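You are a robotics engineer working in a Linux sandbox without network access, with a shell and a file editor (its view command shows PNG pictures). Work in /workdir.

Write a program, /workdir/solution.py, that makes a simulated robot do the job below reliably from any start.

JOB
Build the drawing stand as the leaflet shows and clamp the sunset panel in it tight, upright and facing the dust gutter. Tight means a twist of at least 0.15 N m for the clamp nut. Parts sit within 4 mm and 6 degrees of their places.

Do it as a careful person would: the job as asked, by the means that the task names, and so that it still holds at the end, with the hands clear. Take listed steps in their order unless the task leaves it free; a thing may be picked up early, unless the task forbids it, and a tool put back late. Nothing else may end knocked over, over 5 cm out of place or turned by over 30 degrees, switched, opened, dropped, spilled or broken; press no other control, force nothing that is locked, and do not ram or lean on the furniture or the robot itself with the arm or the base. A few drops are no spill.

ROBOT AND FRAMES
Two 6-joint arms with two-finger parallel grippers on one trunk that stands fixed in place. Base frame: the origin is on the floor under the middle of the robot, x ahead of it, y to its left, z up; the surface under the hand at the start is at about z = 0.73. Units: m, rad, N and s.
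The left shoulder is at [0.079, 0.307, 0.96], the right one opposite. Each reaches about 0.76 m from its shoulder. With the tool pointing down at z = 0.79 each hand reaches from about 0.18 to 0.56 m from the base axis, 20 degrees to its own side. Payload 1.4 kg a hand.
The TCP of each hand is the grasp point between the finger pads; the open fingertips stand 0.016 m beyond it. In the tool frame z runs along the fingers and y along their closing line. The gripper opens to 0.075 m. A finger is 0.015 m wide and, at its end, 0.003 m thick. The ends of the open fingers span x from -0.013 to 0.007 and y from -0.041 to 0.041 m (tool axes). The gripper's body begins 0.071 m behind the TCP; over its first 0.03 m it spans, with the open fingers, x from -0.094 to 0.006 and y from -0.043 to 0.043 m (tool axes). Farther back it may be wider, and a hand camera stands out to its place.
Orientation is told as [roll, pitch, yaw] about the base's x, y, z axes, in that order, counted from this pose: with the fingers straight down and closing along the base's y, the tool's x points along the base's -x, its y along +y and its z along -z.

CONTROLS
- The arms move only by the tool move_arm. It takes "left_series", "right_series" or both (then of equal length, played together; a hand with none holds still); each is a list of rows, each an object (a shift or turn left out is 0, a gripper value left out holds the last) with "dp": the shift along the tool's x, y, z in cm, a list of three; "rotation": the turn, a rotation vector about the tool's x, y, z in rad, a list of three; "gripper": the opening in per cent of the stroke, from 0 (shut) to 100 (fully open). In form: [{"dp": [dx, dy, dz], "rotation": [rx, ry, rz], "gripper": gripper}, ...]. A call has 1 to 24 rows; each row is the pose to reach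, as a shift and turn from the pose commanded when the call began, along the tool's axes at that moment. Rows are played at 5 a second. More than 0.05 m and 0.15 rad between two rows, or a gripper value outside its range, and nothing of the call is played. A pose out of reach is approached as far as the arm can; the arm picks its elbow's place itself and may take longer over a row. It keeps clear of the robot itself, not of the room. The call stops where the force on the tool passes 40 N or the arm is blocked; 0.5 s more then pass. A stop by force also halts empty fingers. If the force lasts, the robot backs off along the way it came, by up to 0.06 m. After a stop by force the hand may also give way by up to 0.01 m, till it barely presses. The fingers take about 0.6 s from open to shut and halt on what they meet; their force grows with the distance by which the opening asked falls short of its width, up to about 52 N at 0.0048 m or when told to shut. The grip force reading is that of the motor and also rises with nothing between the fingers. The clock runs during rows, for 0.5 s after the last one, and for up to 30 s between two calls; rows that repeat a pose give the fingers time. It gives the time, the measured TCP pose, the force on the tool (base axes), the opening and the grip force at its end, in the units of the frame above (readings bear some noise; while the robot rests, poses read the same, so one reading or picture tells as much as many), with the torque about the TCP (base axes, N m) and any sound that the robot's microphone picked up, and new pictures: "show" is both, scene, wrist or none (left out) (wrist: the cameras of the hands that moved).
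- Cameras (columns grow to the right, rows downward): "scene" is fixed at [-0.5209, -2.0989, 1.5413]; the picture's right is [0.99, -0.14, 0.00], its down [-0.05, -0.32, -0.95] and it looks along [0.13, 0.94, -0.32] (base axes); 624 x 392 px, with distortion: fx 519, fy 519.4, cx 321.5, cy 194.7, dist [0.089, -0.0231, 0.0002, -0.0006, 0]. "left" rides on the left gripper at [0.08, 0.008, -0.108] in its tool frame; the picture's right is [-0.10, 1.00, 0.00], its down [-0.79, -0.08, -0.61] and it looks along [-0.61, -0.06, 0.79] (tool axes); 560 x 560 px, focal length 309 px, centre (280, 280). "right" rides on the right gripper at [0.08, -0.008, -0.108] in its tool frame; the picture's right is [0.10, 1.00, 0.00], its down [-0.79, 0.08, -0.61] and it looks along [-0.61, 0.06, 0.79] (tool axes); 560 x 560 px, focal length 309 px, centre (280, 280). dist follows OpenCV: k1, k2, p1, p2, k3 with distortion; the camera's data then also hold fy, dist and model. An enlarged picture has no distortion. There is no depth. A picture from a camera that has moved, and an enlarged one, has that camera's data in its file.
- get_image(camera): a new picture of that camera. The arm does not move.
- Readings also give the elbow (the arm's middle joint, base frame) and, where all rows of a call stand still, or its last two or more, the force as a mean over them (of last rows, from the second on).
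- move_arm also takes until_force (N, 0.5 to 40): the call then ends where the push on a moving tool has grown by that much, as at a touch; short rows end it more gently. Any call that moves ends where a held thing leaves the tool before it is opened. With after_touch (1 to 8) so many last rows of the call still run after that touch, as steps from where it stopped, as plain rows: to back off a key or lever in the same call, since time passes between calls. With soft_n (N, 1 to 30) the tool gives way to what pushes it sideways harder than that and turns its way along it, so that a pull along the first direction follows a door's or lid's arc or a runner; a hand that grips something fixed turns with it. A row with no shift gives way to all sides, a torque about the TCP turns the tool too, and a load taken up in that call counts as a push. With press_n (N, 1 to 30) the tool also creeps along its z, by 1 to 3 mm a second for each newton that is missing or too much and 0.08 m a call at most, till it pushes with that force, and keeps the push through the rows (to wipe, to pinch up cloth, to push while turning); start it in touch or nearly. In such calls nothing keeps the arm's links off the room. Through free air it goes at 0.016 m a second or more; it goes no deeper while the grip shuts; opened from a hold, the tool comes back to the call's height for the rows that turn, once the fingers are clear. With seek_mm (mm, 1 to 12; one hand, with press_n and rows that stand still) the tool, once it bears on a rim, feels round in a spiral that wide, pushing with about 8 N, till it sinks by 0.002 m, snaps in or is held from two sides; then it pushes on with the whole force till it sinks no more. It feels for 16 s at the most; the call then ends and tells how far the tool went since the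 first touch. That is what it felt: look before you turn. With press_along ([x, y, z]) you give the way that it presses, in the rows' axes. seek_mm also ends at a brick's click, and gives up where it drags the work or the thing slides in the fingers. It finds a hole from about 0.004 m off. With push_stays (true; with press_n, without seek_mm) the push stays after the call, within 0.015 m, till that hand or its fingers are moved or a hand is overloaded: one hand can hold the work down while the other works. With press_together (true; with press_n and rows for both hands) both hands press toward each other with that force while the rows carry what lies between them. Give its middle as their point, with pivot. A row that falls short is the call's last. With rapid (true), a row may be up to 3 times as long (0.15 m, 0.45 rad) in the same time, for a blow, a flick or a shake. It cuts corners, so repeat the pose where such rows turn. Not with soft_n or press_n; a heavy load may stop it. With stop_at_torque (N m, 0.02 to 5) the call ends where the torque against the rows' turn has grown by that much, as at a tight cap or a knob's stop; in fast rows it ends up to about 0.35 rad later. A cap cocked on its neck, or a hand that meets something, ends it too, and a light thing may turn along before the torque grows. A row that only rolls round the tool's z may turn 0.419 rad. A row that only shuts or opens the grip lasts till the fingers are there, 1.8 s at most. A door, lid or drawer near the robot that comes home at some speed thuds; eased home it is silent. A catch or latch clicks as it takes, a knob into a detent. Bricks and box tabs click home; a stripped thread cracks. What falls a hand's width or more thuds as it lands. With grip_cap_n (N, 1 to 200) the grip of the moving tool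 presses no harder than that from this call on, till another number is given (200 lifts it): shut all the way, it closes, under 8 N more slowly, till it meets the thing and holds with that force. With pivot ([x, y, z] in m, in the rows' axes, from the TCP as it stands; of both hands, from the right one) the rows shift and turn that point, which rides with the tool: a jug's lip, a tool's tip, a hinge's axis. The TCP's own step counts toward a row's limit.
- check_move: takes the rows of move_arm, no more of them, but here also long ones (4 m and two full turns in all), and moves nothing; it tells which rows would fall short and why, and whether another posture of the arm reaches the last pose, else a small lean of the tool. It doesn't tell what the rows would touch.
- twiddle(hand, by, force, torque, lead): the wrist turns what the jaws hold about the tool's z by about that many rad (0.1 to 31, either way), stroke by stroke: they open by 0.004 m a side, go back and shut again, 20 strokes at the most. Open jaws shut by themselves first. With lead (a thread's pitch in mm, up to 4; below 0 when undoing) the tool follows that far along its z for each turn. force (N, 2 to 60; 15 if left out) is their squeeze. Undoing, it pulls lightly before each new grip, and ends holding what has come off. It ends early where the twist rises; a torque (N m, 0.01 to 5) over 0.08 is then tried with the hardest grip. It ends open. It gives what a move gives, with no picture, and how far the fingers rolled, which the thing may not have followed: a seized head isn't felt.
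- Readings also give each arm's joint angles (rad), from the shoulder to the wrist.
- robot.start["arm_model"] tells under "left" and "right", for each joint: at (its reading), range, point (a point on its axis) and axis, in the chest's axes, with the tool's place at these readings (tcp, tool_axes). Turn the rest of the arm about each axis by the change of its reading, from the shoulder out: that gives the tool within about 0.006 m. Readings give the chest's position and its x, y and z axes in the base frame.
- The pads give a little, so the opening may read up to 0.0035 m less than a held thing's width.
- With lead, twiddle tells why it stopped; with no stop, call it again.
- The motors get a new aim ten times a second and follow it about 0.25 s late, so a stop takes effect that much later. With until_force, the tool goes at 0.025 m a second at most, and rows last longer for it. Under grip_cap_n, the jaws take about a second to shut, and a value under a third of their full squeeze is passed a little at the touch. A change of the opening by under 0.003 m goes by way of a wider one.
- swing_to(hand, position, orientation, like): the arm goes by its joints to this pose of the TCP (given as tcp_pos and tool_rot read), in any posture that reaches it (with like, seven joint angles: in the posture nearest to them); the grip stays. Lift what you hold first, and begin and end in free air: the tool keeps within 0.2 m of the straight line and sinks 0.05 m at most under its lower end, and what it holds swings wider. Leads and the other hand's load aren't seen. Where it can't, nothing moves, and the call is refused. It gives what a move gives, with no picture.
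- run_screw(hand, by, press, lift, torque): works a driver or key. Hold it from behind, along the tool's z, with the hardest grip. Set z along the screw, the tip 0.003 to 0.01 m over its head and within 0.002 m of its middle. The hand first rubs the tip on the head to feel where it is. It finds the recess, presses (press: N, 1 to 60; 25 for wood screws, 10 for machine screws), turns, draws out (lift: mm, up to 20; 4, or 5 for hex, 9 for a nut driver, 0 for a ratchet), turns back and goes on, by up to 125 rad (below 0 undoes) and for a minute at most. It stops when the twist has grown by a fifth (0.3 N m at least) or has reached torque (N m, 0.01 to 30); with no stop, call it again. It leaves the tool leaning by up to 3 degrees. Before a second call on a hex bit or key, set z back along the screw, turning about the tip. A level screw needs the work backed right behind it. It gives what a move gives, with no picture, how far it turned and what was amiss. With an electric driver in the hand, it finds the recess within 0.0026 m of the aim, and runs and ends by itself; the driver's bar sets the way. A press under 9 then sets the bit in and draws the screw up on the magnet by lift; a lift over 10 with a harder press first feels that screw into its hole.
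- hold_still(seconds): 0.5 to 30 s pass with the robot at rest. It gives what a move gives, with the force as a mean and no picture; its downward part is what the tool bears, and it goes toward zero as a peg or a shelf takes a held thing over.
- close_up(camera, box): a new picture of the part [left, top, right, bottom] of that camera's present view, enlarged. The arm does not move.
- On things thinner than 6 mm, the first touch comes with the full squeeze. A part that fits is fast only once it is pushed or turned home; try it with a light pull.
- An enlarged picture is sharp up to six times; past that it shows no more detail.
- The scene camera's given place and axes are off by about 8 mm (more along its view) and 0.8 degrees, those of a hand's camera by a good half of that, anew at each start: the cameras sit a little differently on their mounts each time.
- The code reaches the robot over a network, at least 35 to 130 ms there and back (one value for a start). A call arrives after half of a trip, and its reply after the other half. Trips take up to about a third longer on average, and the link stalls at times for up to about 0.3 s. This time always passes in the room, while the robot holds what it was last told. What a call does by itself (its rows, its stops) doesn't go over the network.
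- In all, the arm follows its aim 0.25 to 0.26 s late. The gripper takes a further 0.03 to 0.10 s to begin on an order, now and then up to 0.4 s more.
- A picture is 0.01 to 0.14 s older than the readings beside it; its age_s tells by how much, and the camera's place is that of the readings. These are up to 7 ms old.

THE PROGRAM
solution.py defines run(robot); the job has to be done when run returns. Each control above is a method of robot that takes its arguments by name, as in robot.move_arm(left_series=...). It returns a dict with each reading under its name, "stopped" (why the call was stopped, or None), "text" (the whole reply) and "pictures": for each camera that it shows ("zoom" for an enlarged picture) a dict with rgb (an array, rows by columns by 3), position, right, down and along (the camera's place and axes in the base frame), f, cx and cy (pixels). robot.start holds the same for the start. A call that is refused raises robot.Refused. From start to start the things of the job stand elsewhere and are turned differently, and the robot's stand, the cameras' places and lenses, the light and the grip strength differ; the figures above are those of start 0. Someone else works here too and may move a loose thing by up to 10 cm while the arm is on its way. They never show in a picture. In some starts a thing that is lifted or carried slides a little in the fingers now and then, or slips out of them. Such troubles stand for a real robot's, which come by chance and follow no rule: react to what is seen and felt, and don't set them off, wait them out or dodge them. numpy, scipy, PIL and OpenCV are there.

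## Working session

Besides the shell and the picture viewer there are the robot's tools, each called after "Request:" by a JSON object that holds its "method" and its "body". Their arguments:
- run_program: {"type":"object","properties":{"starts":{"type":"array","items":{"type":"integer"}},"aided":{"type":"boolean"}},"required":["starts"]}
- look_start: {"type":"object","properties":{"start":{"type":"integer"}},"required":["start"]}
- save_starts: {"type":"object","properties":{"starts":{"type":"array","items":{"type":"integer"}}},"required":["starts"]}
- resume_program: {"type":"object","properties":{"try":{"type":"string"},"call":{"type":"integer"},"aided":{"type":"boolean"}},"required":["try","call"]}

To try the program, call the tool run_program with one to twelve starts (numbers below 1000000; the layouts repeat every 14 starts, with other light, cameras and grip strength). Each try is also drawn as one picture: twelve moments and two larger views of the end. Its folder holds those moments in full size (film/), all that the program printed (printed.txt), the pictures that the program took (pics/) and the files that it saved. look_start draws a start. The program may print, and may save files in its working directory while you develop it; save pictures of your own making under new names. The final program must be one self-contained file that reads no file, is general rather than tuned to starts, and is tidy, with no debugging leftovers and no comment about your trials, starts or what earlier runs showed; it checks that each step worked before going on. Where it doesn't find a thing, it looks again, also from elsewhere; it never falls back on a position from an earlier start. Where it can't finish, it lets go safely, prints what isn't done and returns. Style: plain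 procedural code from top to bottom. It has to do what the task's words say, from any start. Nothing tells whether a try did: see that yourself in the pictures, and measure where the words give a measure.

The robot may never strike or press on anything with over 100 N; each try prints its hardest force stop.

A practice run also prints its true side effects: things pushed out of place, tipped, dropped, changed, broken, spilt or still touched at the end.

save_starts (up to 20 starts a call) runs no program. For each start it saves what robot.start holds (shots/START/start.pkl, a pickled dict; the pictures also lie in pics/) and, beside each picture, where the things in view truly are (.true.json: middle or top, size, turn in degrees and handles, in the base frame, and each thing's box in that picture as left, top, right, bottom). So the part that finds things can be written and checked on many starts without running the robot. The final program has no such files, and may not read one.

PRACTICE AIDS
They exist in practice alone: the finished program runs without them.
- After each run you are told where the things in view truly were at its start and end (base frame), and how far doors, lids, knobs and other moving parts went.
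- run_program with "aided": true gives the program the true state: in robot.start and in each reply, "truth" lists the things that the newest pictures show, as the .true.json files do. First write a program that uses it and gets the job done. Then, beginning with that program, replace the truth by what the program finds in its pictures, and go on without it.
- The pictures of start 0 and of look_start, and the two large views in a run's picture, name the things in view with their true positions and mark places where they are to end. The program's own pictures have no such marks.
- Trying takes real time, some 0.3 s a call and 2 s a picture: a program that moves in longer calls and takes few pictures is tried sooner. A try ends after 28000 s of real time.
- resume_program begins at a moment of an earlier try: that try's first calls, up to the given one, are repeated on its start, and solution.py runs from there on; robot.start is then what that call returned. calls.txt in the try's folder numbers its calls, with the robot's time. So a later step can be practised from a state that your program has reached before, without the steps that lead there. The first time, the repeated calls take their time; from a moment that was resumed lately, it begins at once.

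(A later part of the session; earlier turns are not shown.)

```bash
cd /workdir; wc -l src/*; grep -E "TAKE|LEAN|EST|PRINT|DROOP" runs/051_start*/dev.txt | cut -c1-260 | head -120
```

```text
   190 src/p1_frames.py
   148 src/p2_models.py
   142 src/p3_filter.py
   204 src/p4_edges.py
   333 src/p5_motion.py
   125 src/p6_look.py
   292 src/p6z_find.py
   311 src/p7_grasp.py
   156 src/p8_build.py
   291 src/p9_fit.py
    71 src/q1_nut.py
    59 src/q2_job.py
  2322 total
runs/051_start1/dev.txt:26 TAKE ledge left [   0.    -0.    33.     0.    -0.  3141.6] skew 0.00 cost 24.7 [495.  270.  755.6]
runs/051_start1/dev.txt:67 EST ledge [478.1 282.1 756.4] lean 1.58 x [0.5 0.9 0. ] z [ 0.9 -0.5 -0. ] trust 0.5 TRUE {'centre': [0.479, 0.281, 0.757], 'yaw': -120.0, 'tilt': 90, 'foot_top_z': [0.739, 0.775]}
runs/051_start1/dev.txt:67 LEAN 0.3500000000000001
runs/051_start1/dev.txt:67 TAKE ledge left [   -1.4    24.9    12.  -1569.7   -68.5    68.5] skew 0.00 cost 25.2 [495.  270.  745.2]
runs/051_start1/dev.txt:109 EST ledge [493.  270.5 751.1] lean 3.14 x [-0.5 -0.9  0. ] z [ 0. -0. -1.] trust 0.5 TRUE {'centre': [0.494, 0.27, 0.751], 'yaw': -120.0, 'tilt': 180, 'foot_top_z': [0.739, 0.763]}
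runs/051_start1/dev.txt:109 PRINT FAILED no hand can take the ledge where it lies
runs/051_start1/dev.txt:109 TAKE post 1 right [    0.     19.9     1.4 -1144.7  1144.7  1249.2] skew 0.00 cost 24.9 [ 385.9 -412.   745.4]
runs/051_start1/dev.txt:150 EST post 1 [ 380.  -420.4  744. ] lean 1.56 x [-0. -0.  1.] z [ 0.9 -0.5 -0. ] trust 0.5 TRUE {'centre': [0.383, -0.419, 0.743], 'yaw': 60.0, 'tilt': 90, 'foot_top_z': [0.73, 0.756]}
runs/051_start1/dev.txt:150 LEAN 0.45000000000000007
runs/051_start1/dev.txt:150 TAKE post 1 right [  20.5   -0.    25.9 2492.4   -0.  1912.5] skew 0.00 cost 24.7 [ 353.  -453.4  743.6]
runs/051_start1/dev.txt:192 EST post 1 [ 352.7 -453.   740.5] lean 0.03 x [ 0.5  0.9 -0. ] z [ 0.9 -0.5 -0. ] trust 0.5 TRUE {'centre': [0.356, -0.451, 0.739], 'yaw': -118.0, 'tilt': 90, 'foot_top_z': [0.73, 0.748]}
runs/051_start2/dev.txt:26 TAKE nut right [    0.      0.     19.     -0.     -0.  -2879.8] skew 0.00 cost 21.6 [ 355. -270.  730.]
runs/051_start2/dev.txt:82 TAKE ledge left [  -3.4    0.    20.9    0.  -610.9    0. ] skew 0.00 cost 0.4 True
runs/051_start2/dev.txt:120 TAKE panel left [  -87.9     0.     86.4     0.  -1396.3     0. ] skew 0.10 cost 0.4 True
runs/051_start2/dev.txt:138 DROOP 20 0.011004120662155482
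runs/051_start2/dev.txt:138 EST panel [306.1 -96.4 942.1] lean 0.02 x [ 0. -1. -0.] z [ 0. -0.  1.] trust 0.5 TRUE {'centre': [0.308, -0.095, 0.94], 'yaw': -90.0, 'tilt': 1, 'foot_top_z': [0.857, 1.022]}
runs/051_start2/dev.txt:143 DROOP 14 0.014810546412167587
runs/051_start2/dev.txt:143 EST panel [305.5 -96.5 942.2] lean 0.01 x [ 0. -1. -0.] z [ 0. -0.  1.] trust 0.5 TRUE {'centre': [0.308, -0.096, 0.94], 'yaw': -90.0, 'tilt': 1, 'foot_top_z': [0.857, 1.022]}
runs/051_start2/dev.txt:148 DROOP 10 0.2280431192041964
runs/051_start2/dev.txt:148 EST panel [304.9 -92.  924.1] lean 0.23 x [-0.  -1.  -0.2] z [ 0.  -0.2  1. ] trust 0.5 TRUE {'centre': [0.308, -0.092, 0.922], 'yaw': -90.0, 'tilt': 13, 'foot_top_z': [0.822, 1.022]}
runs/051_start2/dev.txt:153 PRINT Trouble: the panel has swung down in the fingers
runs/051_start2/dev.txt:153 EST panel [296.7 -95.6 869.4] lean 0.20 x [-0.  -1.  -0.2] z [-0.  -0.2  1. ] trust 0.5 TRUE {'centre': [0.3, -0.096, 0.866], 'yaw': -91.0, 'tilt': 12, 'foot_top_z': [0.767, 0.966]}
runs/051_start2/dev.txt:153 DROOP 0.21398651891839024
runs/051_start2/dev.txt:194 EST panel [335.4 -99.1 851.2] lean 0.01 x [-0. -1.  0.] z [0. 0. 1.] trust 0.5 TRUE {'centre': [0.338, -0.101, 0.85], 'yaw': -91.0, 'tilt': 0, 'foot_top_z': [0.768, 0.931]}
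runs/051_start2/dev.txt:196 EST panel [334.8 -99.8 851. ] lean 0.00 x [-0. -1.  0.] z [0. 0. 1.] trust 0.5 TRUE {'centre': [0.338, -0.101, 0.85], 'yaw': -91.0, 'tilt': 0, 'foot_top_z': [0.768, 0.931]}
runs/051_start3/dev.txt:26 PRINT FAILED 'types.SimpleNamespace' object has no attribute 'goal'
runs/051_start3/dev.txt:26 TAKE post 1 right [    0.     19.8     2.8 -1079.7  1079.7  1286.7] skew 0.00 cost 24.9 [ 420.9 -322.   745.4]
runs/051_start3/dev.txt:67 EST post 1 [ 428.9 -310.4  740.3] lean 0.01 x [ 0.5  0.9 -0. ] z [ 0.9 -0.5 -0. ] trust 0.5 TRUE {'centre': [0.431, -0.309, 0.739], 'yaw': -120.0, 'tilt': 90, 'foot_top_z': [0.73, 0.748]}
runs/051_start4/dev.txt:26 TAKE ledge left [  -2.8    0.    32.8    0.  -174.5    0. ] skew 0.00 cost 24.9 [250.  405.  746.6]
runs/051_start4/dev.txt:68 EST ledge [251.5 393.6 746.1] lean 0.01 x [ 0.9  0.5 -0. ] z [ 0. -0.  1.] trust 0.5 TRUE {'centre': [0.254, 0.395, 0.742], 'yaw': 30.0, 'tilt': 0, 'foot_top_z': [0.73, 0.754]}
runs/051_start4/dev.txt:68 PRINT FAILED 'types.SimpleNamespace' object has no attribute 'hand'
```

```bash
cd /workdir; cat src/q2_job.py; cat dev/e1.py; cat dev/e6.py; cat mk.sh
```

```text
# ---------------------------------------------------------------- the job

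MOST_MOVES, MOST_TROUBLES = 80, 16


def loose_parts(w):
    """The parts that are not known to sit in their seats, in the leaflet's order."""
    return [w.things[name] for name in JOINTS if not w.things[name].sits]


def next_move(w):
    """Do the next thing that the job needs."""
    loose = loose_parts(w)
    if any(thing.carrier is None and thing.trust <= 0 for thing in w.things.values()):
        survey(w)
    elif loose and not is_hand(loose[0].carrier) and seems_seated(w, loose[0]):
        check_seat(w, loose[0])
    elif len(loose) == len(JOINTS) and not on_site(w):
        place_base(w)
    elif loose:
        add_part(w, loose[0])
    else:
        tighten(w)


def empty_hands(w):
    for hand in w.hands:
        if held_by(w, hand):
            put_aside(w, held_by(w, hand))
        elif hand.width < 0.003:
            set_grip(w, hand, 0.01)


def attempt(step, w, *arguments):
    """Do a step and tell whether it went well."""
    try:
        step(w, *arguments)
    except (Failed, w.robot.Refused, np.linalg.LinAlgError) as trouble:
        print("Trouble:", trouble)
        return False
    return True


def run(robot):
    w, troubles = new_world(robot), 0
    for _ in range(MOST_MOVES):
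        if w.nut_twist >= TIGHT or troubles >= MOST_TROUBLES:
            break
        if not attempt(next_move, w):
            troubles += 1
            if w.things["base"].trust > 0 and not is_hand(w.things["panel"].carrier):
                attempt(empty_hands, w)
            troubles += 0 if attempt(survey, w) else 3
    attempt(empty_hands, w)
    for hand in w.hands:
        attempt(park, w, hand)
    if w.nut_twist >= TIGHT:
        print(f"The stand is built and the panel is clamped; the nut took {w.nut_twist:.2f} N m.")
    else:
        print("Not done:", *(f"the {part.name} is not in its place;" for part in loose_parts(w)), "the nut is not tight.")def experiment(robot): real_run(Proxy(robot))
TN={'base':'stand base','rail':'head rail','ledge':'grooved ledge','gutter':'dust gutter','clamp':'panel clamp','nut':'clamp nut','post 1':'stand post','post 2':'stand post','panel':'sunset panel'}
def show(w,t):
    tt=DEV.truth.get(TN[t.name]);say('EST',t.name,middle(t)*1e3,'lean %.2f'%lean_of(t,place_of(t)),'x',place_of(t)[:3,0],'z',place_of(t)[:3,2],'trust %.1f'%t.trust,'TRUE',tt and {k:tt[k] for k in('centre','yaw','tilt','foot_top_z')})
def experiment(robot):
    w=new_world(Proxy(robot));survey(w);s=start_no()
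    if s in(1,3,4):
        G0=dict(GRIPS);G1=dict(ledge=grip_table(grips_at((0,0,16),BY_Y,36,[5]),grips_at((0,0,17),BY_Y,36,[0])),gutter=grip_table(grips_at((0,0,14),BY_Y,34,[5]),grips_at((0,0,15),BY_Y,34,[0])),post=grip_table(grips_at((0,0,0),BY_X,26,[5]),grips_at((0,4,0),BY_X,26,[0])+grips_at((0,-4,0),BY_X,26,[0])))
        for name,ang in {1:[('ledge',1.17),('post 1',1.12)],3:[('gutter',1.3),('post 1',1.12)],4:[('ledge',1.17)]}[s]:
            t=w.things[name]
            try:
                GRIPS.update(G1);tk=all_takes(w,t);nf=np.full((2,len(GRIPS[t.kind].costs)),np.inf)
                m=min([plan_stop(w,t,tk,shift(z=dz)@ly,t.pose,nf) for dz in(0,) for ly in tipped(t,ang)],key=lambda m:m.cost)
                if not np.isfinite(m.cost): m=min([plan_stop(w,t,tk,shift(z=.004)@ly,t.pose,nf) for ly in tipped(t,ang)],key=lambda m:m.cost);m.goal=shift(z=-.003)@m.goal
                take(w,t,m);put_down(w,t,m.goal);GRIPS.update(G0);t.moves.clear()
                if s==4:
                    survey(w);show(w,t);tk=all_takes(w,t);nf=np.full((2,len(GRIPS[t.kind].costs)),np.inf)
                    m=min([plan_stop(w,t,tk,ly,t.pose,nf) for ly in tipped(t,PI-.4)],key=lambda m:m.cost);t.fell=False;take(w,t,m);put_down(w,t,m.goal)
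                for k in range(4):
                    attempt(survey,w);show(w,t)
                    if not has_tumbled(t) or k==3 or t.trust<0: break
                    for _ in range(2):
                        m=plan_aside(w,t);say('LEAN',lean_of(t,m.goal))
                        if take(w,t,m): put_down(w,t,m.goal);break
            except (Failed,AttributeError) as e: print('FAILED',e);attempt(empty_hands,w)
            if time.time()-DEV.t0>900: break
        return
    while not on_site(w): attempt(place_base,w)
    L,P=w.things['ledge'],w.things['panel']
    while L.carrier is None: add_part(w,L)
    check_seat(w,L);m=plan_move(w,P);take(w,P,m);h=m.hand
    for cap in (6,3,2,1.2):
        glide(w,h,shift(z=.012)@tool_pose(h),.01) if cap==6 else 0
    travel(w,h,postures_for(h,above_seat(w,P,m.seat,.09,.03)))
    for cap in (20,14,10,7,5,3):
        for c in (cap,200): take_reading(w,w.robot.move_arm(**{h.name+'_series':[{'gripper':0}]*2},grip_cap_n=c))
        st=snapshot(w);loosen(w,P);look_from_afar(w,other_hand(w,h),P);d=droop(P);say('DROOP',cap,d);show(w,P)
        if d>.15: break
    P.pose=dict(st[1][[i for i,x in enumerate(st[1]) if x[0] is P][0]][1])['pose']
    for k in range(3):
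        ok=attempt(add_part,w,P);show(w,P)
        if ok: break
        say('DROOP',droop(P))
    check_seat(w,P);show(w,P)
#!/bin/bash
# mk.sh            -> final solution;  mk.sh exp.py -> with the dev harness and that experiment
cd /workdir; export LC_ALL=C
if [ -z "$1" ]; then cat src/[pq][0-9]*.py > solution.py; else cat src/[pq][0-9]*.py dev/harness.py "$1" > solution.py; fi
python -c "import ast;ast.parse(open('/workdir/solution.py').read())"
```

```bash
cd /workdir; cat src/p7_grasp.py
```

```text
# ---------------------------------------------------------------- taking things and putting them down

def grips_at(point, closing, width, depths, cost=0.0):
    """Tool poses in a thing's frame that pinch it at a point (mm) from all round, closing along the y axis of `closing`."""
    about, depth, flip = (v.ravel() for v in np.meshgrid(np.radians(np.arange(0, 360, 5)), depths, (0, PI)))
    tools = frame(np.array(point) * MM) @ closing @ turn(Z, flip) @ turn(Y, about) @ DOWN @ shift(z=(depth - 16) * MM)
    return [SimpleNamespace(tool=T, width=width * MM, cost=cost + 0.06 * (max(depths) - d)) for T, d in zip(tools, depth)]


def grip_table(fitting, fetching, upright=0.6, let_go_by=0.012):
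    """Grips as arrays: those by which a part can be fitted, then those by which it can only be fetched or turned over.

    `upright` is the cost of a radian between the fingers and the part's own downward direction.
    """
    grips = fitting + fetching
    tools, widths, fits = np.array([g.tool for g in grips]), np.array([g.width for g in grips]), np.arange(len(grips)) < len(fitting)
    costs = [g.cost for g in grips] + np.where(fits, upright * np.arccos(np.clip(-tools[:, 2, 2], -1, 1)), 3.2)
    return SimpleNamespace(tools=tools, widths=widths, costs=costs, fitting=np.flatnonzero(fits),
                           openings=widths + np.where(fits, let_go_by, 0.0035))


BY_X, BY_Y, BY_Z = turn(Z, PI / 2), np.eye(4), turn(X, PI / 2)
GRIPS = {
    "post": grip_table([g for s in (-1, 1) for g in grips_at((0, 0, 85 * s), BY_X, 18, (6, 7), 1.2)
                        + [g for z in (64, 45, 25) for g in grips_at((0, 0, z * s), BY_X, 26, (5, 7), z / 200)]],
                       [g for x in (-5, 5) for z in (-30, 30) for g in grips_at((x, 0, z), BY_Y, 18, [0])], 0),
    "ledge": grip_table([g for x in (0, -15, 15, -30, 30, -44, 44) for g in grips_at((x, 0, 16), BY_Y, 36, (5, 10), abs(x) / 100)],
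                        [g for x in (-25, 0, 25) for y in (-9, 9) for g in grips_at((x, y, 12), BY_Z, 24, [0], abs(x) / 100)]
                        + [g for x in (-25, 0, 25) for g in grips_at((x, 0, 8), BY_Y, 36, [0], abs(x) / 100)]),
    "gutter": grip_table([g for x in (0, -25, 25, -55, 55) for g in grips_at((x, 0, 14), BY_Y, 34, (4, 7), abs(x) / 60)],
                         [g for x in (-45, 0, 45) for y in (-9, 9) for g in grips_at((x, y, 10), BY_Z, 20, [0], abs(x) / 100)]
                         + [g for x in (-45, 0, 45) for g in grips_at((x, 0, 7), BY_Y, 34, [0], abs(x) / 100)], let_go_by=0.007),
    "rail": grip_table([g for x in (0, -20, 20, -40, 40) for g in grips_at((x, 0, 14), BY_Y, 22, (5, 10), abs(x) / 60)],
                       [g for a in range(6) for g in grips_at((0, 0, 38), turn(Z, a * PI / 6), 5, (5, 10))]
                       + [g for x in (-25, 25) for y in (-3, 3) for g in grips_at((x, y, 11), BY_Z, 22, [0])]),
    "panel": grip_table([g for x in (-80, 80) for z in (55, 70, 85, 100) for g in grips_at((x, 0, z), BY_Y, 6, (5, 8))], [], 0, -0.0025),
    "clamp": grip_table([g for y in (0, -12, 12) for g in grips_at((0, y, 17), BY_X, 50, (6, 10), abs(y) / 40)]
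                        + [g for x in (0, -12, 12) for g in grips_at((x, 0, 15), BY_Y, 53, (6, 10), abs(x) / 40)],
                        grips_at((0, 0, 10), BY_Y, 53, [3])),
    "nut": grip_table([g for a in range(12) for g in grips_at((0, 0, 9), turn(Z, a * PI / 12), 27, (4, 6))],
                      [g for a in range(6) for g in grips_at((0, 0, 6), turn(Z, a * PI / 6), 27, [2])]),
}
# The hand may come at a light thing askew (about the vertical, and leaning sideways): it turns as the fingers shut.
SKEWS = np.array(list(itertools.product((0, -0.15, 0.15, -0.3, 0.3, -0.45, 0.45), (0, -0.15, 0.15, -0.3, 0.3))))
PANEL_SKEWS = np.array([(s * swivel, 0) for swivel in np.arange(0, 0.66, 0.05) for s in (-1, 1)])
# A part that is let go at the smaller of these leans falls onto its underside, at the larger ones onto its side.
LEANS = (0, 0.35, 0.45, 0.7, PI / 2, 1.8, 1.92, 2.0, 2.08)
IN_HAND = [0.002, 0.001, 0.002, 0.02, 0.04, 0.02]
NUDGED = np.array([0.002, 0.002, 0.0002, 0.002, 0.002, 0.015])
JUST_PUT = [0.003, 0.003, 0.001, 0.01, 0.01, 0.03]
ROUGHLY = [0.004, 0.004, 0.003, 0.05, 0.05, 0.04]


def backed_off(tools, distance, towards=(0, 0, 1)):
    """The same tool poses, drawn back between this direction and along the fingers, but not along their closing line."""
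    way = towards - tools[..., :3, 2] - (tools[..., :3, 1] @ towards)[..., None] * tools[..., :3, 1]
    return frame(distance * way / norm(way, axis=-1, keepdims=True).clip(0.1)) @ tools


def withdraw(w, hand, distance, pace=0.01, opening=None, towards=(0, 0, 1)):
    """Draw the hand back, as far as the arm can."""
    joints, room = joints_for(hand, backed_off(tool_pose(hand), np.linspace(0, distance, 4)[1:, None], towards))
    go_through(w, hand, joints[:max(np.cumprod(room > -0.02).sum(), 1)], pace, opening=opening)


def reach_cost(hand, *stages):
    """The cost of nearing a joint's limit, for tool poses given stage by stage; infinite where out of reach."""
    room = np.min([reach(hand, tools)[2] for tools in stages], 0)
    return np.where(room > 0.02, 6 * np.maximum(0.15 - room, 0), np.inf)


def touch_cost(w, hand, costs, openings, without, *stages):
    """Add to finite costs that of coming near anything with the open hand; infinite where it would touch."""
    costs, around = costs.copy(), solids(w, without)
    fingers = len(finger_balls(0))
    for tools, opening in itertools.product(stages, np.unique(openings)):
        chosen = np.isfinite(costs) & (openings == opening)
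        if chosen.any():
            balls = arm_balls(hand, reach(hand, tools[chosen])[0], min(opening, STROKE))
            arm_gap, finger_gap = gap_to(balls[:, :-fingers], around), gap_to(balls[:, -fingers:], around)
            costs[chosen] += np.where(np.minimum(arm_gap, finger_gap) > 0.0012, (130 * np.maximum(0.012 - arm_gap, 0)) ** 2, np.inf)
    return costs


def ways_to_take(w, hand, thing, T, chosen, skews):
    """For each chosen grip on a thing at T: the least cost of taking it so, the tool pose, and the opening.

    Grips like those that were tried before cost a little more.
    """
    grips = GRIPS[thing.kind]
    square = T @ grips.tools[chosen]
    own_costs = grips.costs[chosen].copy()
    for tried in (grips.tools[move.grip] for move in thing.moves if move.hand is hand):
        own_costs += 0.3 * np.exp(-norm(untwist(inv(tried) @ grips.tools[chosen]) / np.repeat([0.03, 0.4], 3), axis=1) ** 2)
    ways = SimpleNamespace(costs=np.full(len(square), np.inf), tools=square.copy(), openings=np.zeros(len(square)))
    for swivel, lean in skews:
        if 4 * abs(swivel) + 6 * abs(lean) > ways.costs.min(initial=np.inf) + 0.7:
            continue
        tips = frame((square @ shift(z=0.01))[:, :3, 3])
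        tools = shift(z=0.02 * abs(lean)) @ tips @ turn(Z, swivel) @ inv(tips) @ square
        tools = tools @ shift(z=0.01) @ turn(X, lean) @ shift(z=-0.01)
        effort = own_costs + 4 * abs(swivel) + 6 * abs(lean) + reach_cost(hand, tools, backed_off(tools, 0.05))
        for play_room, extra in ((0.024, 0), (0.012, 0.5)):
            openings = grips.widths[chosen] * (1 + swivel ** 2) + play_room + 0.02 * abs(swivel)
            costs = np.where((effort + extra < ways.costs) & (tools[:, 2, 2] < 0), effort + extra, np.inf)
            costs = touch_cost(w, hand, costs, openings, (), tools, backed_off(tools, 0.02), backed_off(tools, 0.05))
            better = costs < ways.costs
            ways.costs[better], ways.tools[better], ways.openings[better] = costs[better], tools[better], openings[better]
    return ways


def cost_to_put(w, hand, thing, T, chosen, height):
    """The cost, for each chosen grip, of lowering a thing to T from this height and letting go.

    It is better if the hand's own camera has the thing's foot in view, and not from straight above.
    """
    grips = GRIPS[thing.kind]
    tools = T @ grips.tools[chosen]
    stages = tools, shift(z=height) @ tools, backed_off(tools, 0.03)
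    cameras = tools @ hand.mount
    sight = [*T[:2, 3], corners(thing, T)[:, 2].min()] - cameras[:, :3, 3]
    sight /= norm(sight, axis=1)[:, None]
    blind = ((sight * cameras[:, :3, 2]).sum(1) < 0.79) | (sight[:, 2] < -0.95)
    return touch_cost(w, hand, reach_cost(hand, *stages) + 0.4 * blind, grips.openings[chosen], [thing.name], *stages)


def outline_gap(thing, poses, T, bounds):
    """How far, seen from above, a thing at each of these poses stays from a box at T."""
    ours = corners(thing, poses)[..., :2]
    theirs = apply(T, np.array(list(itertools.product(*bounds))))[:, :2]
    axes = np.concatenate([poses[:, :2, :3], np.broadcast_to(T[:2, :3], (len(poses), 2, 3))], 2) + 1e-9
    axes = axes / norm(axes, axis=1, keepdims=True)
    a, b = ours @ axes, theirs @ axes
    return np.maximum(a.min(1) - b.max(1), b.min(1) - a.max(1)).max(1)


def free_room(w, thing, poses):
    """How far, seen from above, a thing at each of these poses stays from all other things."""
    around = [(place_of(t), t.shape.bounds) for t in known(w) if t is not thing and t.kind != "board"]
    around += [(place_of(w.things["board"]), box) for box in NEIGHBOURS]
    return np.min([outline_gap(thing, poses, *other) for other in around], 0)


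def resting_places(w, thing, lying):
    """Where a thing can lie like this on the table or the board, clear of the others and of the site. The panel rests in its block."""
    board, base = w.things["board"], w.things["base"]
    if thing.kind == "panel":
        return slots(w)
    x, y, yaw = (v.ravel() for v in np.meshgrid(np.arange(0.25, 0.54, 0.035), np.arange(-0.54, 0.5, 0.045), np.arange(12) * PI / 6))
    poses = shift(x, y, TABLE_Z) @ turn(Z, yaw) @ lying
    on_board = apply(inv(place_of(board)), corners(thing, poses))
    on_board = ((abs(on_board[..., 0]) < 0.36) & (on_board[..., 1] > 0.01)).all(1)
    poses[on_board, 2, 3] += BOARD_Z - TABLE_Z
    flat = on_board | (outline_gap(thing, poses, place_of(board), board.shape.bounds) > 0.012)
    room = np.minimum(free_room(w, thing, poses), outline_gap(thing, poses, building_site(w), base.shape.bounds) - 0.01)
    return poses[flat & (room > 0.025)]


def best_move(takes, put_costs, chosen, goal):
    """The cheapest pairing of taking and putting, given both for each hand."""
    moves = []
    for (hand, ways), costs, indices in zip(takes, put_costs, chosen):
        if len(indices):
            k = np.argmin(ways.costs[indices] + costs)
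            grip = indices[k]
            moves.append(SimpleNamespace(hand=hand, grip=grip, tool=ways.tools[grip], opening=ways.openings[grip],
                                         cost=ways.costs[grip] + costs[k], goal=goal))
    return min(moves, key=lambda move: move.cost, default=SimpleNamespace(cost=np.inf))


def all_takes(w, thing):
    skews = PANEL_SKEWS if thing.kind == "panel" else SKEWS
    return [(hand, ways_to_take(w, hand, thing, place_of(thing), slice(None), skews)) for hand in w.hands]


def ways_to_lay(thing):
    """How a thing may hang over level ground when it is let go, the most upright first."""
    return [lying for lean in LEANS for lying in tipped(thing, lean)]


def plan_stop(w, thing, takes, lying, near, final_costs):
    """The best move that lays a thing down like this near a pose, counting the cost, by hand and grip, of fitting it from there."""
    grips, places, best = GRIPS[thing.kind], resting_places(w, thing, lying), SimpleNamespace(cost=np.inf)
    balls = moved_balls(lying @ grips.tools, ARM_BALLS[6])
    take_costs = [np.where((balls[..., 2] - balls[..., 3]).min(1) > 0, ways.costs, np.inf) for _, ways in takes]
    takeable, onward = ([np.argsort(c)[:min(count, np.isfinite(c).sum())] for c in costs]
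                        for count, costs in ((40, take_costs), (30, final_costs + grips.costs)))

    def rough(choices, costs):
        by_hand = [reach_cost(hand, places[:, None] @ grips.tools[k[::3]]) + c[k[::3]]
                   for hand, k, c in zip(w.hands, choices, costs)]
        return np.concatenate(by_hand, 1).min(1, initial=20)

    distance = norm(places[:, :2, 3] - near[:2, 3], axis=1)
    guess = distance + 2 * rough(takeable, take_costs) + rough(onward, final_costs + grips.costs)
    for k in np.argsort(guess + w.random.random(len(guess)) * 0.3)[:25]:
        costs = [cost_to_put(w, hand, thing, places[k], indices, 0.04) for hand, indices in zip(w.hands, takeable)]
        move = best_move(takes, costs, takeable, places[k])
        later = [ways_to_take(w, hand, thing, places[k], indices, SKEWS[:1]).costs + costs[indices]
                 for hand, indices, costs in zip(w.hands, onward, final_costs)]
        move.cost, move.seat = move.cost + 1.5 + distance[k] + np.concatenate(later).min(initial=20), None
        best = min(best, move, key=lambda m: m.cost)
    return best


def plan_aside(w, thing):
    """A move that lays a thing on a free place, the right way up or as nearly so as a hand can turn it."""
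    takes, no_fitting = all_takes(w, thing), np.full((2, len(GRIPS[thing.kind].costs)), np.inf)
    for lying in ways_to_lay(thing):
        move = plan_stop(w, thing, takes, lying, place_of(thing), no_fitting)
        if np.isfinite(move.cost):
            return move
    raise Failed(f"no hand can take the {thing.name} where it lies")


def plan_move(w, thing):
    """How to bring a part to its seat: at once, or by way of a resting place (then the move's `seat` is None)."""
    fit, parent = JOINTS[thing.name], place_of(parent_of(w, thing))
    grips, takes, goal = GRIPS[thing.kind], all_takes(w, thing), parent @ fit.seat
    best, final_costs = SimpleNamespace(cost=np.inf, goal=goal), np.full((2, len(grips.costs)), np.inf)
    for symmetry in SYMMETRIES[thing.kind]:
        costs = [cost_to_put(w, hand, thing, goal @ symmetry, grips.fitting, fit.hover) for hand in w.hands]
        final_costs[:, grips.fitting] = np.minimum(final_costs[:, grips.fitting], costs)
        best = min(best, best_move(takes, costs, [grips.fitting] * 2, goal @ symmetry), key=lambda move: move.cost)
    best.seat = inv(parent) @ best.goal
    if best.cost > 2.5 and thing.kind != "panel":
        best = min(best, plan_stop(w, thing, takes, tipped(thing, 0)[0], goal, final_costs), key=lambda move: move.cost)
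    if not np.isfinite(best.cost):
        raise Failed(f"no hand can bring the {thing.name} from where it is to the stand")
    return best


def drawn_into_reach(hand, T, grip):
    """The posture that grips the panel squarely once its side edge has been drawn round as little as is needed."""
    hinge = frame((T @ shift(-grip[0, 3]))[:3, 3])
    tools = hinge @ turn(Z, 0.6 * PANEL_SKEWS[:, 0]) @ inv(hinge) @ T @ grip
    costs = reach_cost(hand, tools, shift(z=0.035) @ tools) + 10 * abs(PANEL_SKEWS[:, 0])
    if not np.isfinite(costs.min()):
        raise Failed("the panel is too far away")
    return postures_for(hand, tools[costs.argmin()])


def take(w, thing, move):
    """Close a hand on a thing as planned, looking on the way, and lift it. Gives False if a new plan is needed."""
    hand, grips = move.hand, GRIPS[thing.kind]
    aim = inv(place_of(thing)) @ move.tool
    thing.moves.append(move)
    park(w, other_hand(w, hand))
    travel(w, hand, postures_for(hand, backed_off(move.tool, 0.05)), STROKE)
    if thing.fell and lies_otherwise(w, hand, thing):
        return False
    for distance in (0.02, 0):
        add_doubt(w, thing, NUDGED)
        if not look(w, hand, thing) and not look_from_afar(w, other_hand(w, hand), thing):
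            raise Failed(f"the {thing.name} is not where it was")
        glide(w, hand, backed_off(place_of(thing) @ aim, distance), 0.008, distance == 0, move.opening)
    if thing.kind == "panel":
        go_through(w, hand, [drawn_into_reach(hand, place_of(thing), grips.tools[move.grip])], 0.004, True, 0.022)
    set_grip(w, hand, 0)
    if abs(hand.width - grips.widths[move.grip] + 0.001) > 0.004:
        withdraw(w, hand, 0.04, 0.005, move.opening)
        raise Failed(f"the fingers missed the {thing.name}")
    assume(w, thing, hand, tool_pose(hand) @ inv(grips.tools[move.grip]), IN_HAND, tool_pose(hand))
    if thing.kind == "panel":
        glide(w, hand, shift(z=0.035) @ tool_pose(hand), 0.01)
    else:
        withdraw(w, hand, 0.05)
    if not look(w, hand, thing):
        loosen(w, thing, 0.5)
    return True


def gripped_end(hand, thing):
    """Towards which end (-1 or 1) of a thing's x axis the hand is."""
    return math.copysign(1, (inv(place_of(thing)) @ tool_pose(hand))[0, 3])


def let_go(w, hand, thing):
    """Open the fingers and draw them clear: upwards, or sideways off the panel's edge."""
    set_grip(w, hand, max(GRIPS[thing.kind].openings[thing.moves[-1].grip], 0.0072))
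    outward = gripped_end(hand, thing) * place_of(thing)[:3, 0]
    withdraw(w, hand, 0.04, towards=outward if thing.kind == "panel" else (0, 0, 1))


def put_down(w, thing, goal):
    """Lay a held thing down. One that leans is set firmly on its edge, and falls over that when it is let go."""
    hand, leans = thing.carrier, lean_of(thing, goal) > 0.3
    travel(w, hand, postures_for(hand, shift(z=0.035) @ goal @ inv(thing.pose)))
    look(w, hand, thing)
    glide(w, hand, shift(z=-0.001 if leans else 0.001) @ goal @ inv(thing.pose), 0.006)
    assume(w, thing, None, goal, JUST_PUT)
    if leans:
        note_fall(w, thing)
    let_go(w, hand, thing)
    if not leans:
        look(w, hand, thing)


def put_aside(w, thing):
    """Lay a held thing on the nearest free place that its grip allows."""
    hand = thing.carrier
    for lying in ways_to_lay(thing):
        places = resting_places(w, thing, lying)
        costs = reach_cost(hand, places @ inv(thing.pose)) + norm(places[:, :3, 3] - middle(thing), axis=1)
        for place in places[np.argsort(costs)[:60]]:
            if np.isfinite(cost_to_put(w, hand, thing, place, [thing.moves[-1].grip], 0.04)[0]):
                put_down(w, thing, place)
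                return
    raise Failed(f"there is no place to lay the {thing.name} down")
```

```bash
cd /workdir; cat src/p8_build.py
```

```text
# ---------------------------------------------------------------- the stand

def building_site(w):
    """On the table before the drawing board, the gutter's recess towards the robot: there the hands reach every step."""
    board = place_of(w.things["board"])
    edge = board[:3, 3] + board[:3, 0] * (-0.1 - board[1, 3]) / board[1, 0]
    return shift(min(edge[0] - 0.072, 0.325), -0.1, TABLE_Z) @ turn(Z, heading(board))


def peg_grip(base_pose, peg, yaw, tilt):
    """Tool poses that pinch one of the base's pegs (-1 or 1) with the fingertips."""
    spot = base_pose @ shift(0.08 * peg, 0.005, 0.0375)
    return spot @ turn(Z, yaw) @ turn(Y, -tilt) @ DOWN @ shift(-0.001 - 0.003 * tilt, 0, -0.0105)


def on_site(w):
    base, board = w.things["base"], w.things["board"]
    off = untwist(inv(building_site(w)) @ base.pose)
    return norm(off[:2]) < 0.02 and abs(off[5]) < 0.12 and outline_gap(base, base.pose[None], board.pose, board.shape.bounds) > 0


def carry_way(w, A, B):
    """The base's poses as it is lifted at A, carried no higher than the other parts demand, and lowered at B."""
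    balls, around = thing_balls(w.things["base"]), solids(w, ["base"])
    balls[:, 2] = np.minimum(balls[:, 2], 0.03)
    for height in (0.757, 0.78, 0.8):
        over = [shift(*T[:2, 3], height) @ turn(Z, heading(T)) for T in (A, B)]
        if gap_to(moved_balls(between(*over, 30), balls), around).min() > 0.012:
            return np.array([A, over[0], *between(*over, 5), B])
    return None


def plan_carry(w, start, goal):
    """How to carry the base: the way, the cost, and for each hand its peg, its yaws along the way and its tilt."""
    best, way = SimpleNamespace(cost=np.inf), carry_way(w, start, goal)
    yaw, roll, tilt = (v.ravel() for v in np.meshgrid(np.arange(18) * PI / 9, (-1.2, -0.6, 0, 0.6, 1.2), (0, 0.25, 0.5, 0.7)))
    yaws = yaw + np.array([0, 0, 0.2, 0.4, 0.6, 0.8, 1, 1])[:, None] * roll
    for left_peg in (-1, 1):
        if way is None or (way[:, 1, 0] * left_peg).min() < -0.45:
            continue
        options = []
        for hand in w.hands:
            tools = peg_grip(way[:, None], left_peg * hand.side, yaws, tilt)
            costs = reach_cost(hand, *tools, shift(z=0.03) @ tools[0], shift(z=0.04) @ tools[-1]) + 0.3 * abs(roll) + 1.5 * tilt
            costs = touch_cost(w, hand, costs, np.full(len(costs), 0.02), ["base"], *tools[[0, 1, 3, 5, 7]])
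            cheapest = np.argsort(costs)[:25]
            balls = arm_balls(hand, reach(hand, tools[:, cheapest])[0], 0)[..., :-len(finger_balls(0)), :]
            options.append((cheapest, costs[cheapest], balls))
        (lefts, left_costs, left_balls), (rights, right_costs, right_balls) = options
        gap = np.min([gap_between(a[:, None], b) for a, b in zip(left_balls, right_balls)], 0)
        total = left_costs[:, None] + right_costs + np.where(gap > ARMS_GAP, 60 * np.maximum(0.04 - gap, 0), np.inf)
        i, j = np.unravel_index(total.argmin(), total.shape)
        cost = total[i, j] + 15 * (way[1, 2, 3] - TABLE_Z)
        if cost < best.cost:
            holds = [(left_peg * hand.side, yaws[:, k], tilt[k]) for hand, k in zip(w.hands, (lefts[i], rights[j]))]
            best = SimpleNamespace(cost=cost, way=way, holds=holds)
    return best


def plan_base_move(w):
    """The carry to the building site or, where the hands have to take a new hold, to a stop on the way there."""
    base, site = w.things["base"], building_site(w)
    best = plan_carry(w, base.pose, site)
    if best.cost < 3.5:
        return best
    x, y, yaw = (v.ravel() for v in np.meshgrid(np.arange(0.32, 0.45, 0.03), np.arange(-0.08, 0.1, 0.04), np.arange(24) * PI / 12))
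    stops = rested(w, base, shift(x, y, TABLE_Z) @ turn(Z, yaw))
    turns = abs(wrap(yaw - [[heading(base.pose)], [heading(site)]]))
    order = np.argsort(10 * np.hypot(x - 0.33, y) + (turns ** 2).sum(0) + w.random.random(len(x)))
    for count, stop in enumerate(stops[order][free_room(w, base, stops[order]) > 0.012][:120]):
        if count > 12 and best.cost < 4 + 0.05 * count:
            break
        first = plan_carry(w, base.pose, stop)
        if first.cost + 1 < best.cost:
            first.cost += 0.5 + plan_carry(w, stop, site).cost
            best = min(best, first, key=lambda carry: carry.cost)
    if not np.isfinite(best.cost):
        raise Failed("the hands cannot bring the base to the building site")
    return best


def move_both(w, poses, pace, opening=None):
    """Take both tools together, in straight pieces, through their lists of poses."""
    poses = [[aimed_pose(hand), *way] for hand, way in zip(w.hands, poses)]
    rows = [[], []]
    for k in range(1, len(poses[0])):
        steps = np.array([untwist(inv(way[k - 1]) @ way[k]) for way in poses])
        count = int(max(norm(steps[:, :3], axis=1).max(), norm(steps[:, 3:], axis=1).max() / 5) / pace) + 1
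        for own, hand, way in zip(rows, w.hands, poses):
            own += list(postures_for(hand, between(way[k - 1], way[k], count)))
    return play(w, list(zip(w.hands, rows)), opening)


def unwind(w, tools):
    """Fingers that have rolled round the pegs hold the base askew: roll them back till the pegs are where these tool poses have them."""
    pegs = frame((tools @ shift(0.001, 0, 0.0105))[:, :3, 3])
    for _ in range(3):
        lags = [heading(tool_pose(hand) @ inv(T)) for hand, T in zip(w.hands, tools)]
        if max(map(abs, lags)) < 0.02:
            break
        tools = pegs @ turn(Z, 1.3 * np.array(lags)) @ inv(pegs) @ tools
        move_both(w, tools[:, None], 0.006)
    return tools


def carry_base(w, carry):
    """Pinch a peg of the base with each hand and carry it. If a peg slips out, put it down there and then."""
    base, goal = w.things["base"], carry.way[-1]

    def grips(way):
        return np.array([peg_grip(way, peg, yaws, tilt) for peg, yaws, tilt in carry.holds])

    for hand in w.hands:
        park(w, hand)
    for hand, tools in zip(w.hands, grips(base.pose)):
        travel(w, hand, postures_for(hand, shift(z=0.03) @ tools[0]), 0.03)
    add_doubt(w, base, NUDGED)
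    if not all([look(w, hand, base) for hand in w.hands]):
        raise Failed("the base is not where it was")
    ways = grips(np.array([base.pose, *carry.way[1:-1], shift(z=0.003 + 0.04 * norm(goal[:2, 2])) @ goal]))
    stopped = move_both(w, ways[:, :1], 0.006) or move_both(w, ways[:, :1], 0.006, 0)
    for stage, pace in ((slice(1, 2), 0.008), (slice(2, -1), 0.015)):
        stopped = stopped or min(hand.width for hand in w.hands) < 0.001 or move_both(w, ways[:, stage], pace)
    tools = np.array([tool_pose(hand) for hand in w.hands])
    if stopped:
        tools[:, 2, 3] = np.minimum(tools[:, 2, 3], ways[:, 0, 2, 3] + 0.006)
    else:
        tools = frame((ways[:, -1] - ways[:, -2])[:, :3, 3]) @ unwind(w, ways[:, -2])
    move_both(w, tools[:, None], 0.003)
    move_both(w, [[tool_pose(hand)] for hand in w.hands], 0.006)
    move_both(w, [[aimed_pose(hand)] for hand in w.hands], 0.006, 0.03)
    move_both(w, shift(z=0.04) @ tools[:, None], 0.015)
    if stopped:
        goal = carry.way[norm(ways[0][:, :2, 3] - tools[0, :2, 3], axis=1).argmin()]
        assume(w, base, None, shift(*goal[:2, 3], BOARD_Z) @ turn(Z, heading(goal)), [0.02, 0.02, 0.005, 0.05, 0.05, 0.2])
        raise Failed("the hands lost their hold on the base")
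    assume(w, base, None, goal, [0.004, 0.004, 0.003, 0.04, 0.04, 0.04])
    if not any([look(w, hand, base) for hand in w.hands]):
        raise Failed("the base did not arrive")
    if on_site(w):
        flat = shift(*base.pose[:2, 3], TABLE_Z) @ turn(Z, heading(base.pose))
        assume(w, base, None, flat, [0.002, 0.002, 0.0005, 0.002, 0.002, 0.01])


def place_base(w):
    """One move towards having the base on the building site: a part out of its way, or the base itself."""
    base, site = w.things["base"], building_site(w)
    for thing in known(w):
        if thing.kind in GRIPS and outline_gap(base, site[None], place_of(thing), thing.shape.bounds) < 0.012:
            move = plan_aside(w, thing)
            if take(w, thing, move):
                put_down(w, thing, move.goal)
            return
    carry_base(w, plan_base_move(w))
```

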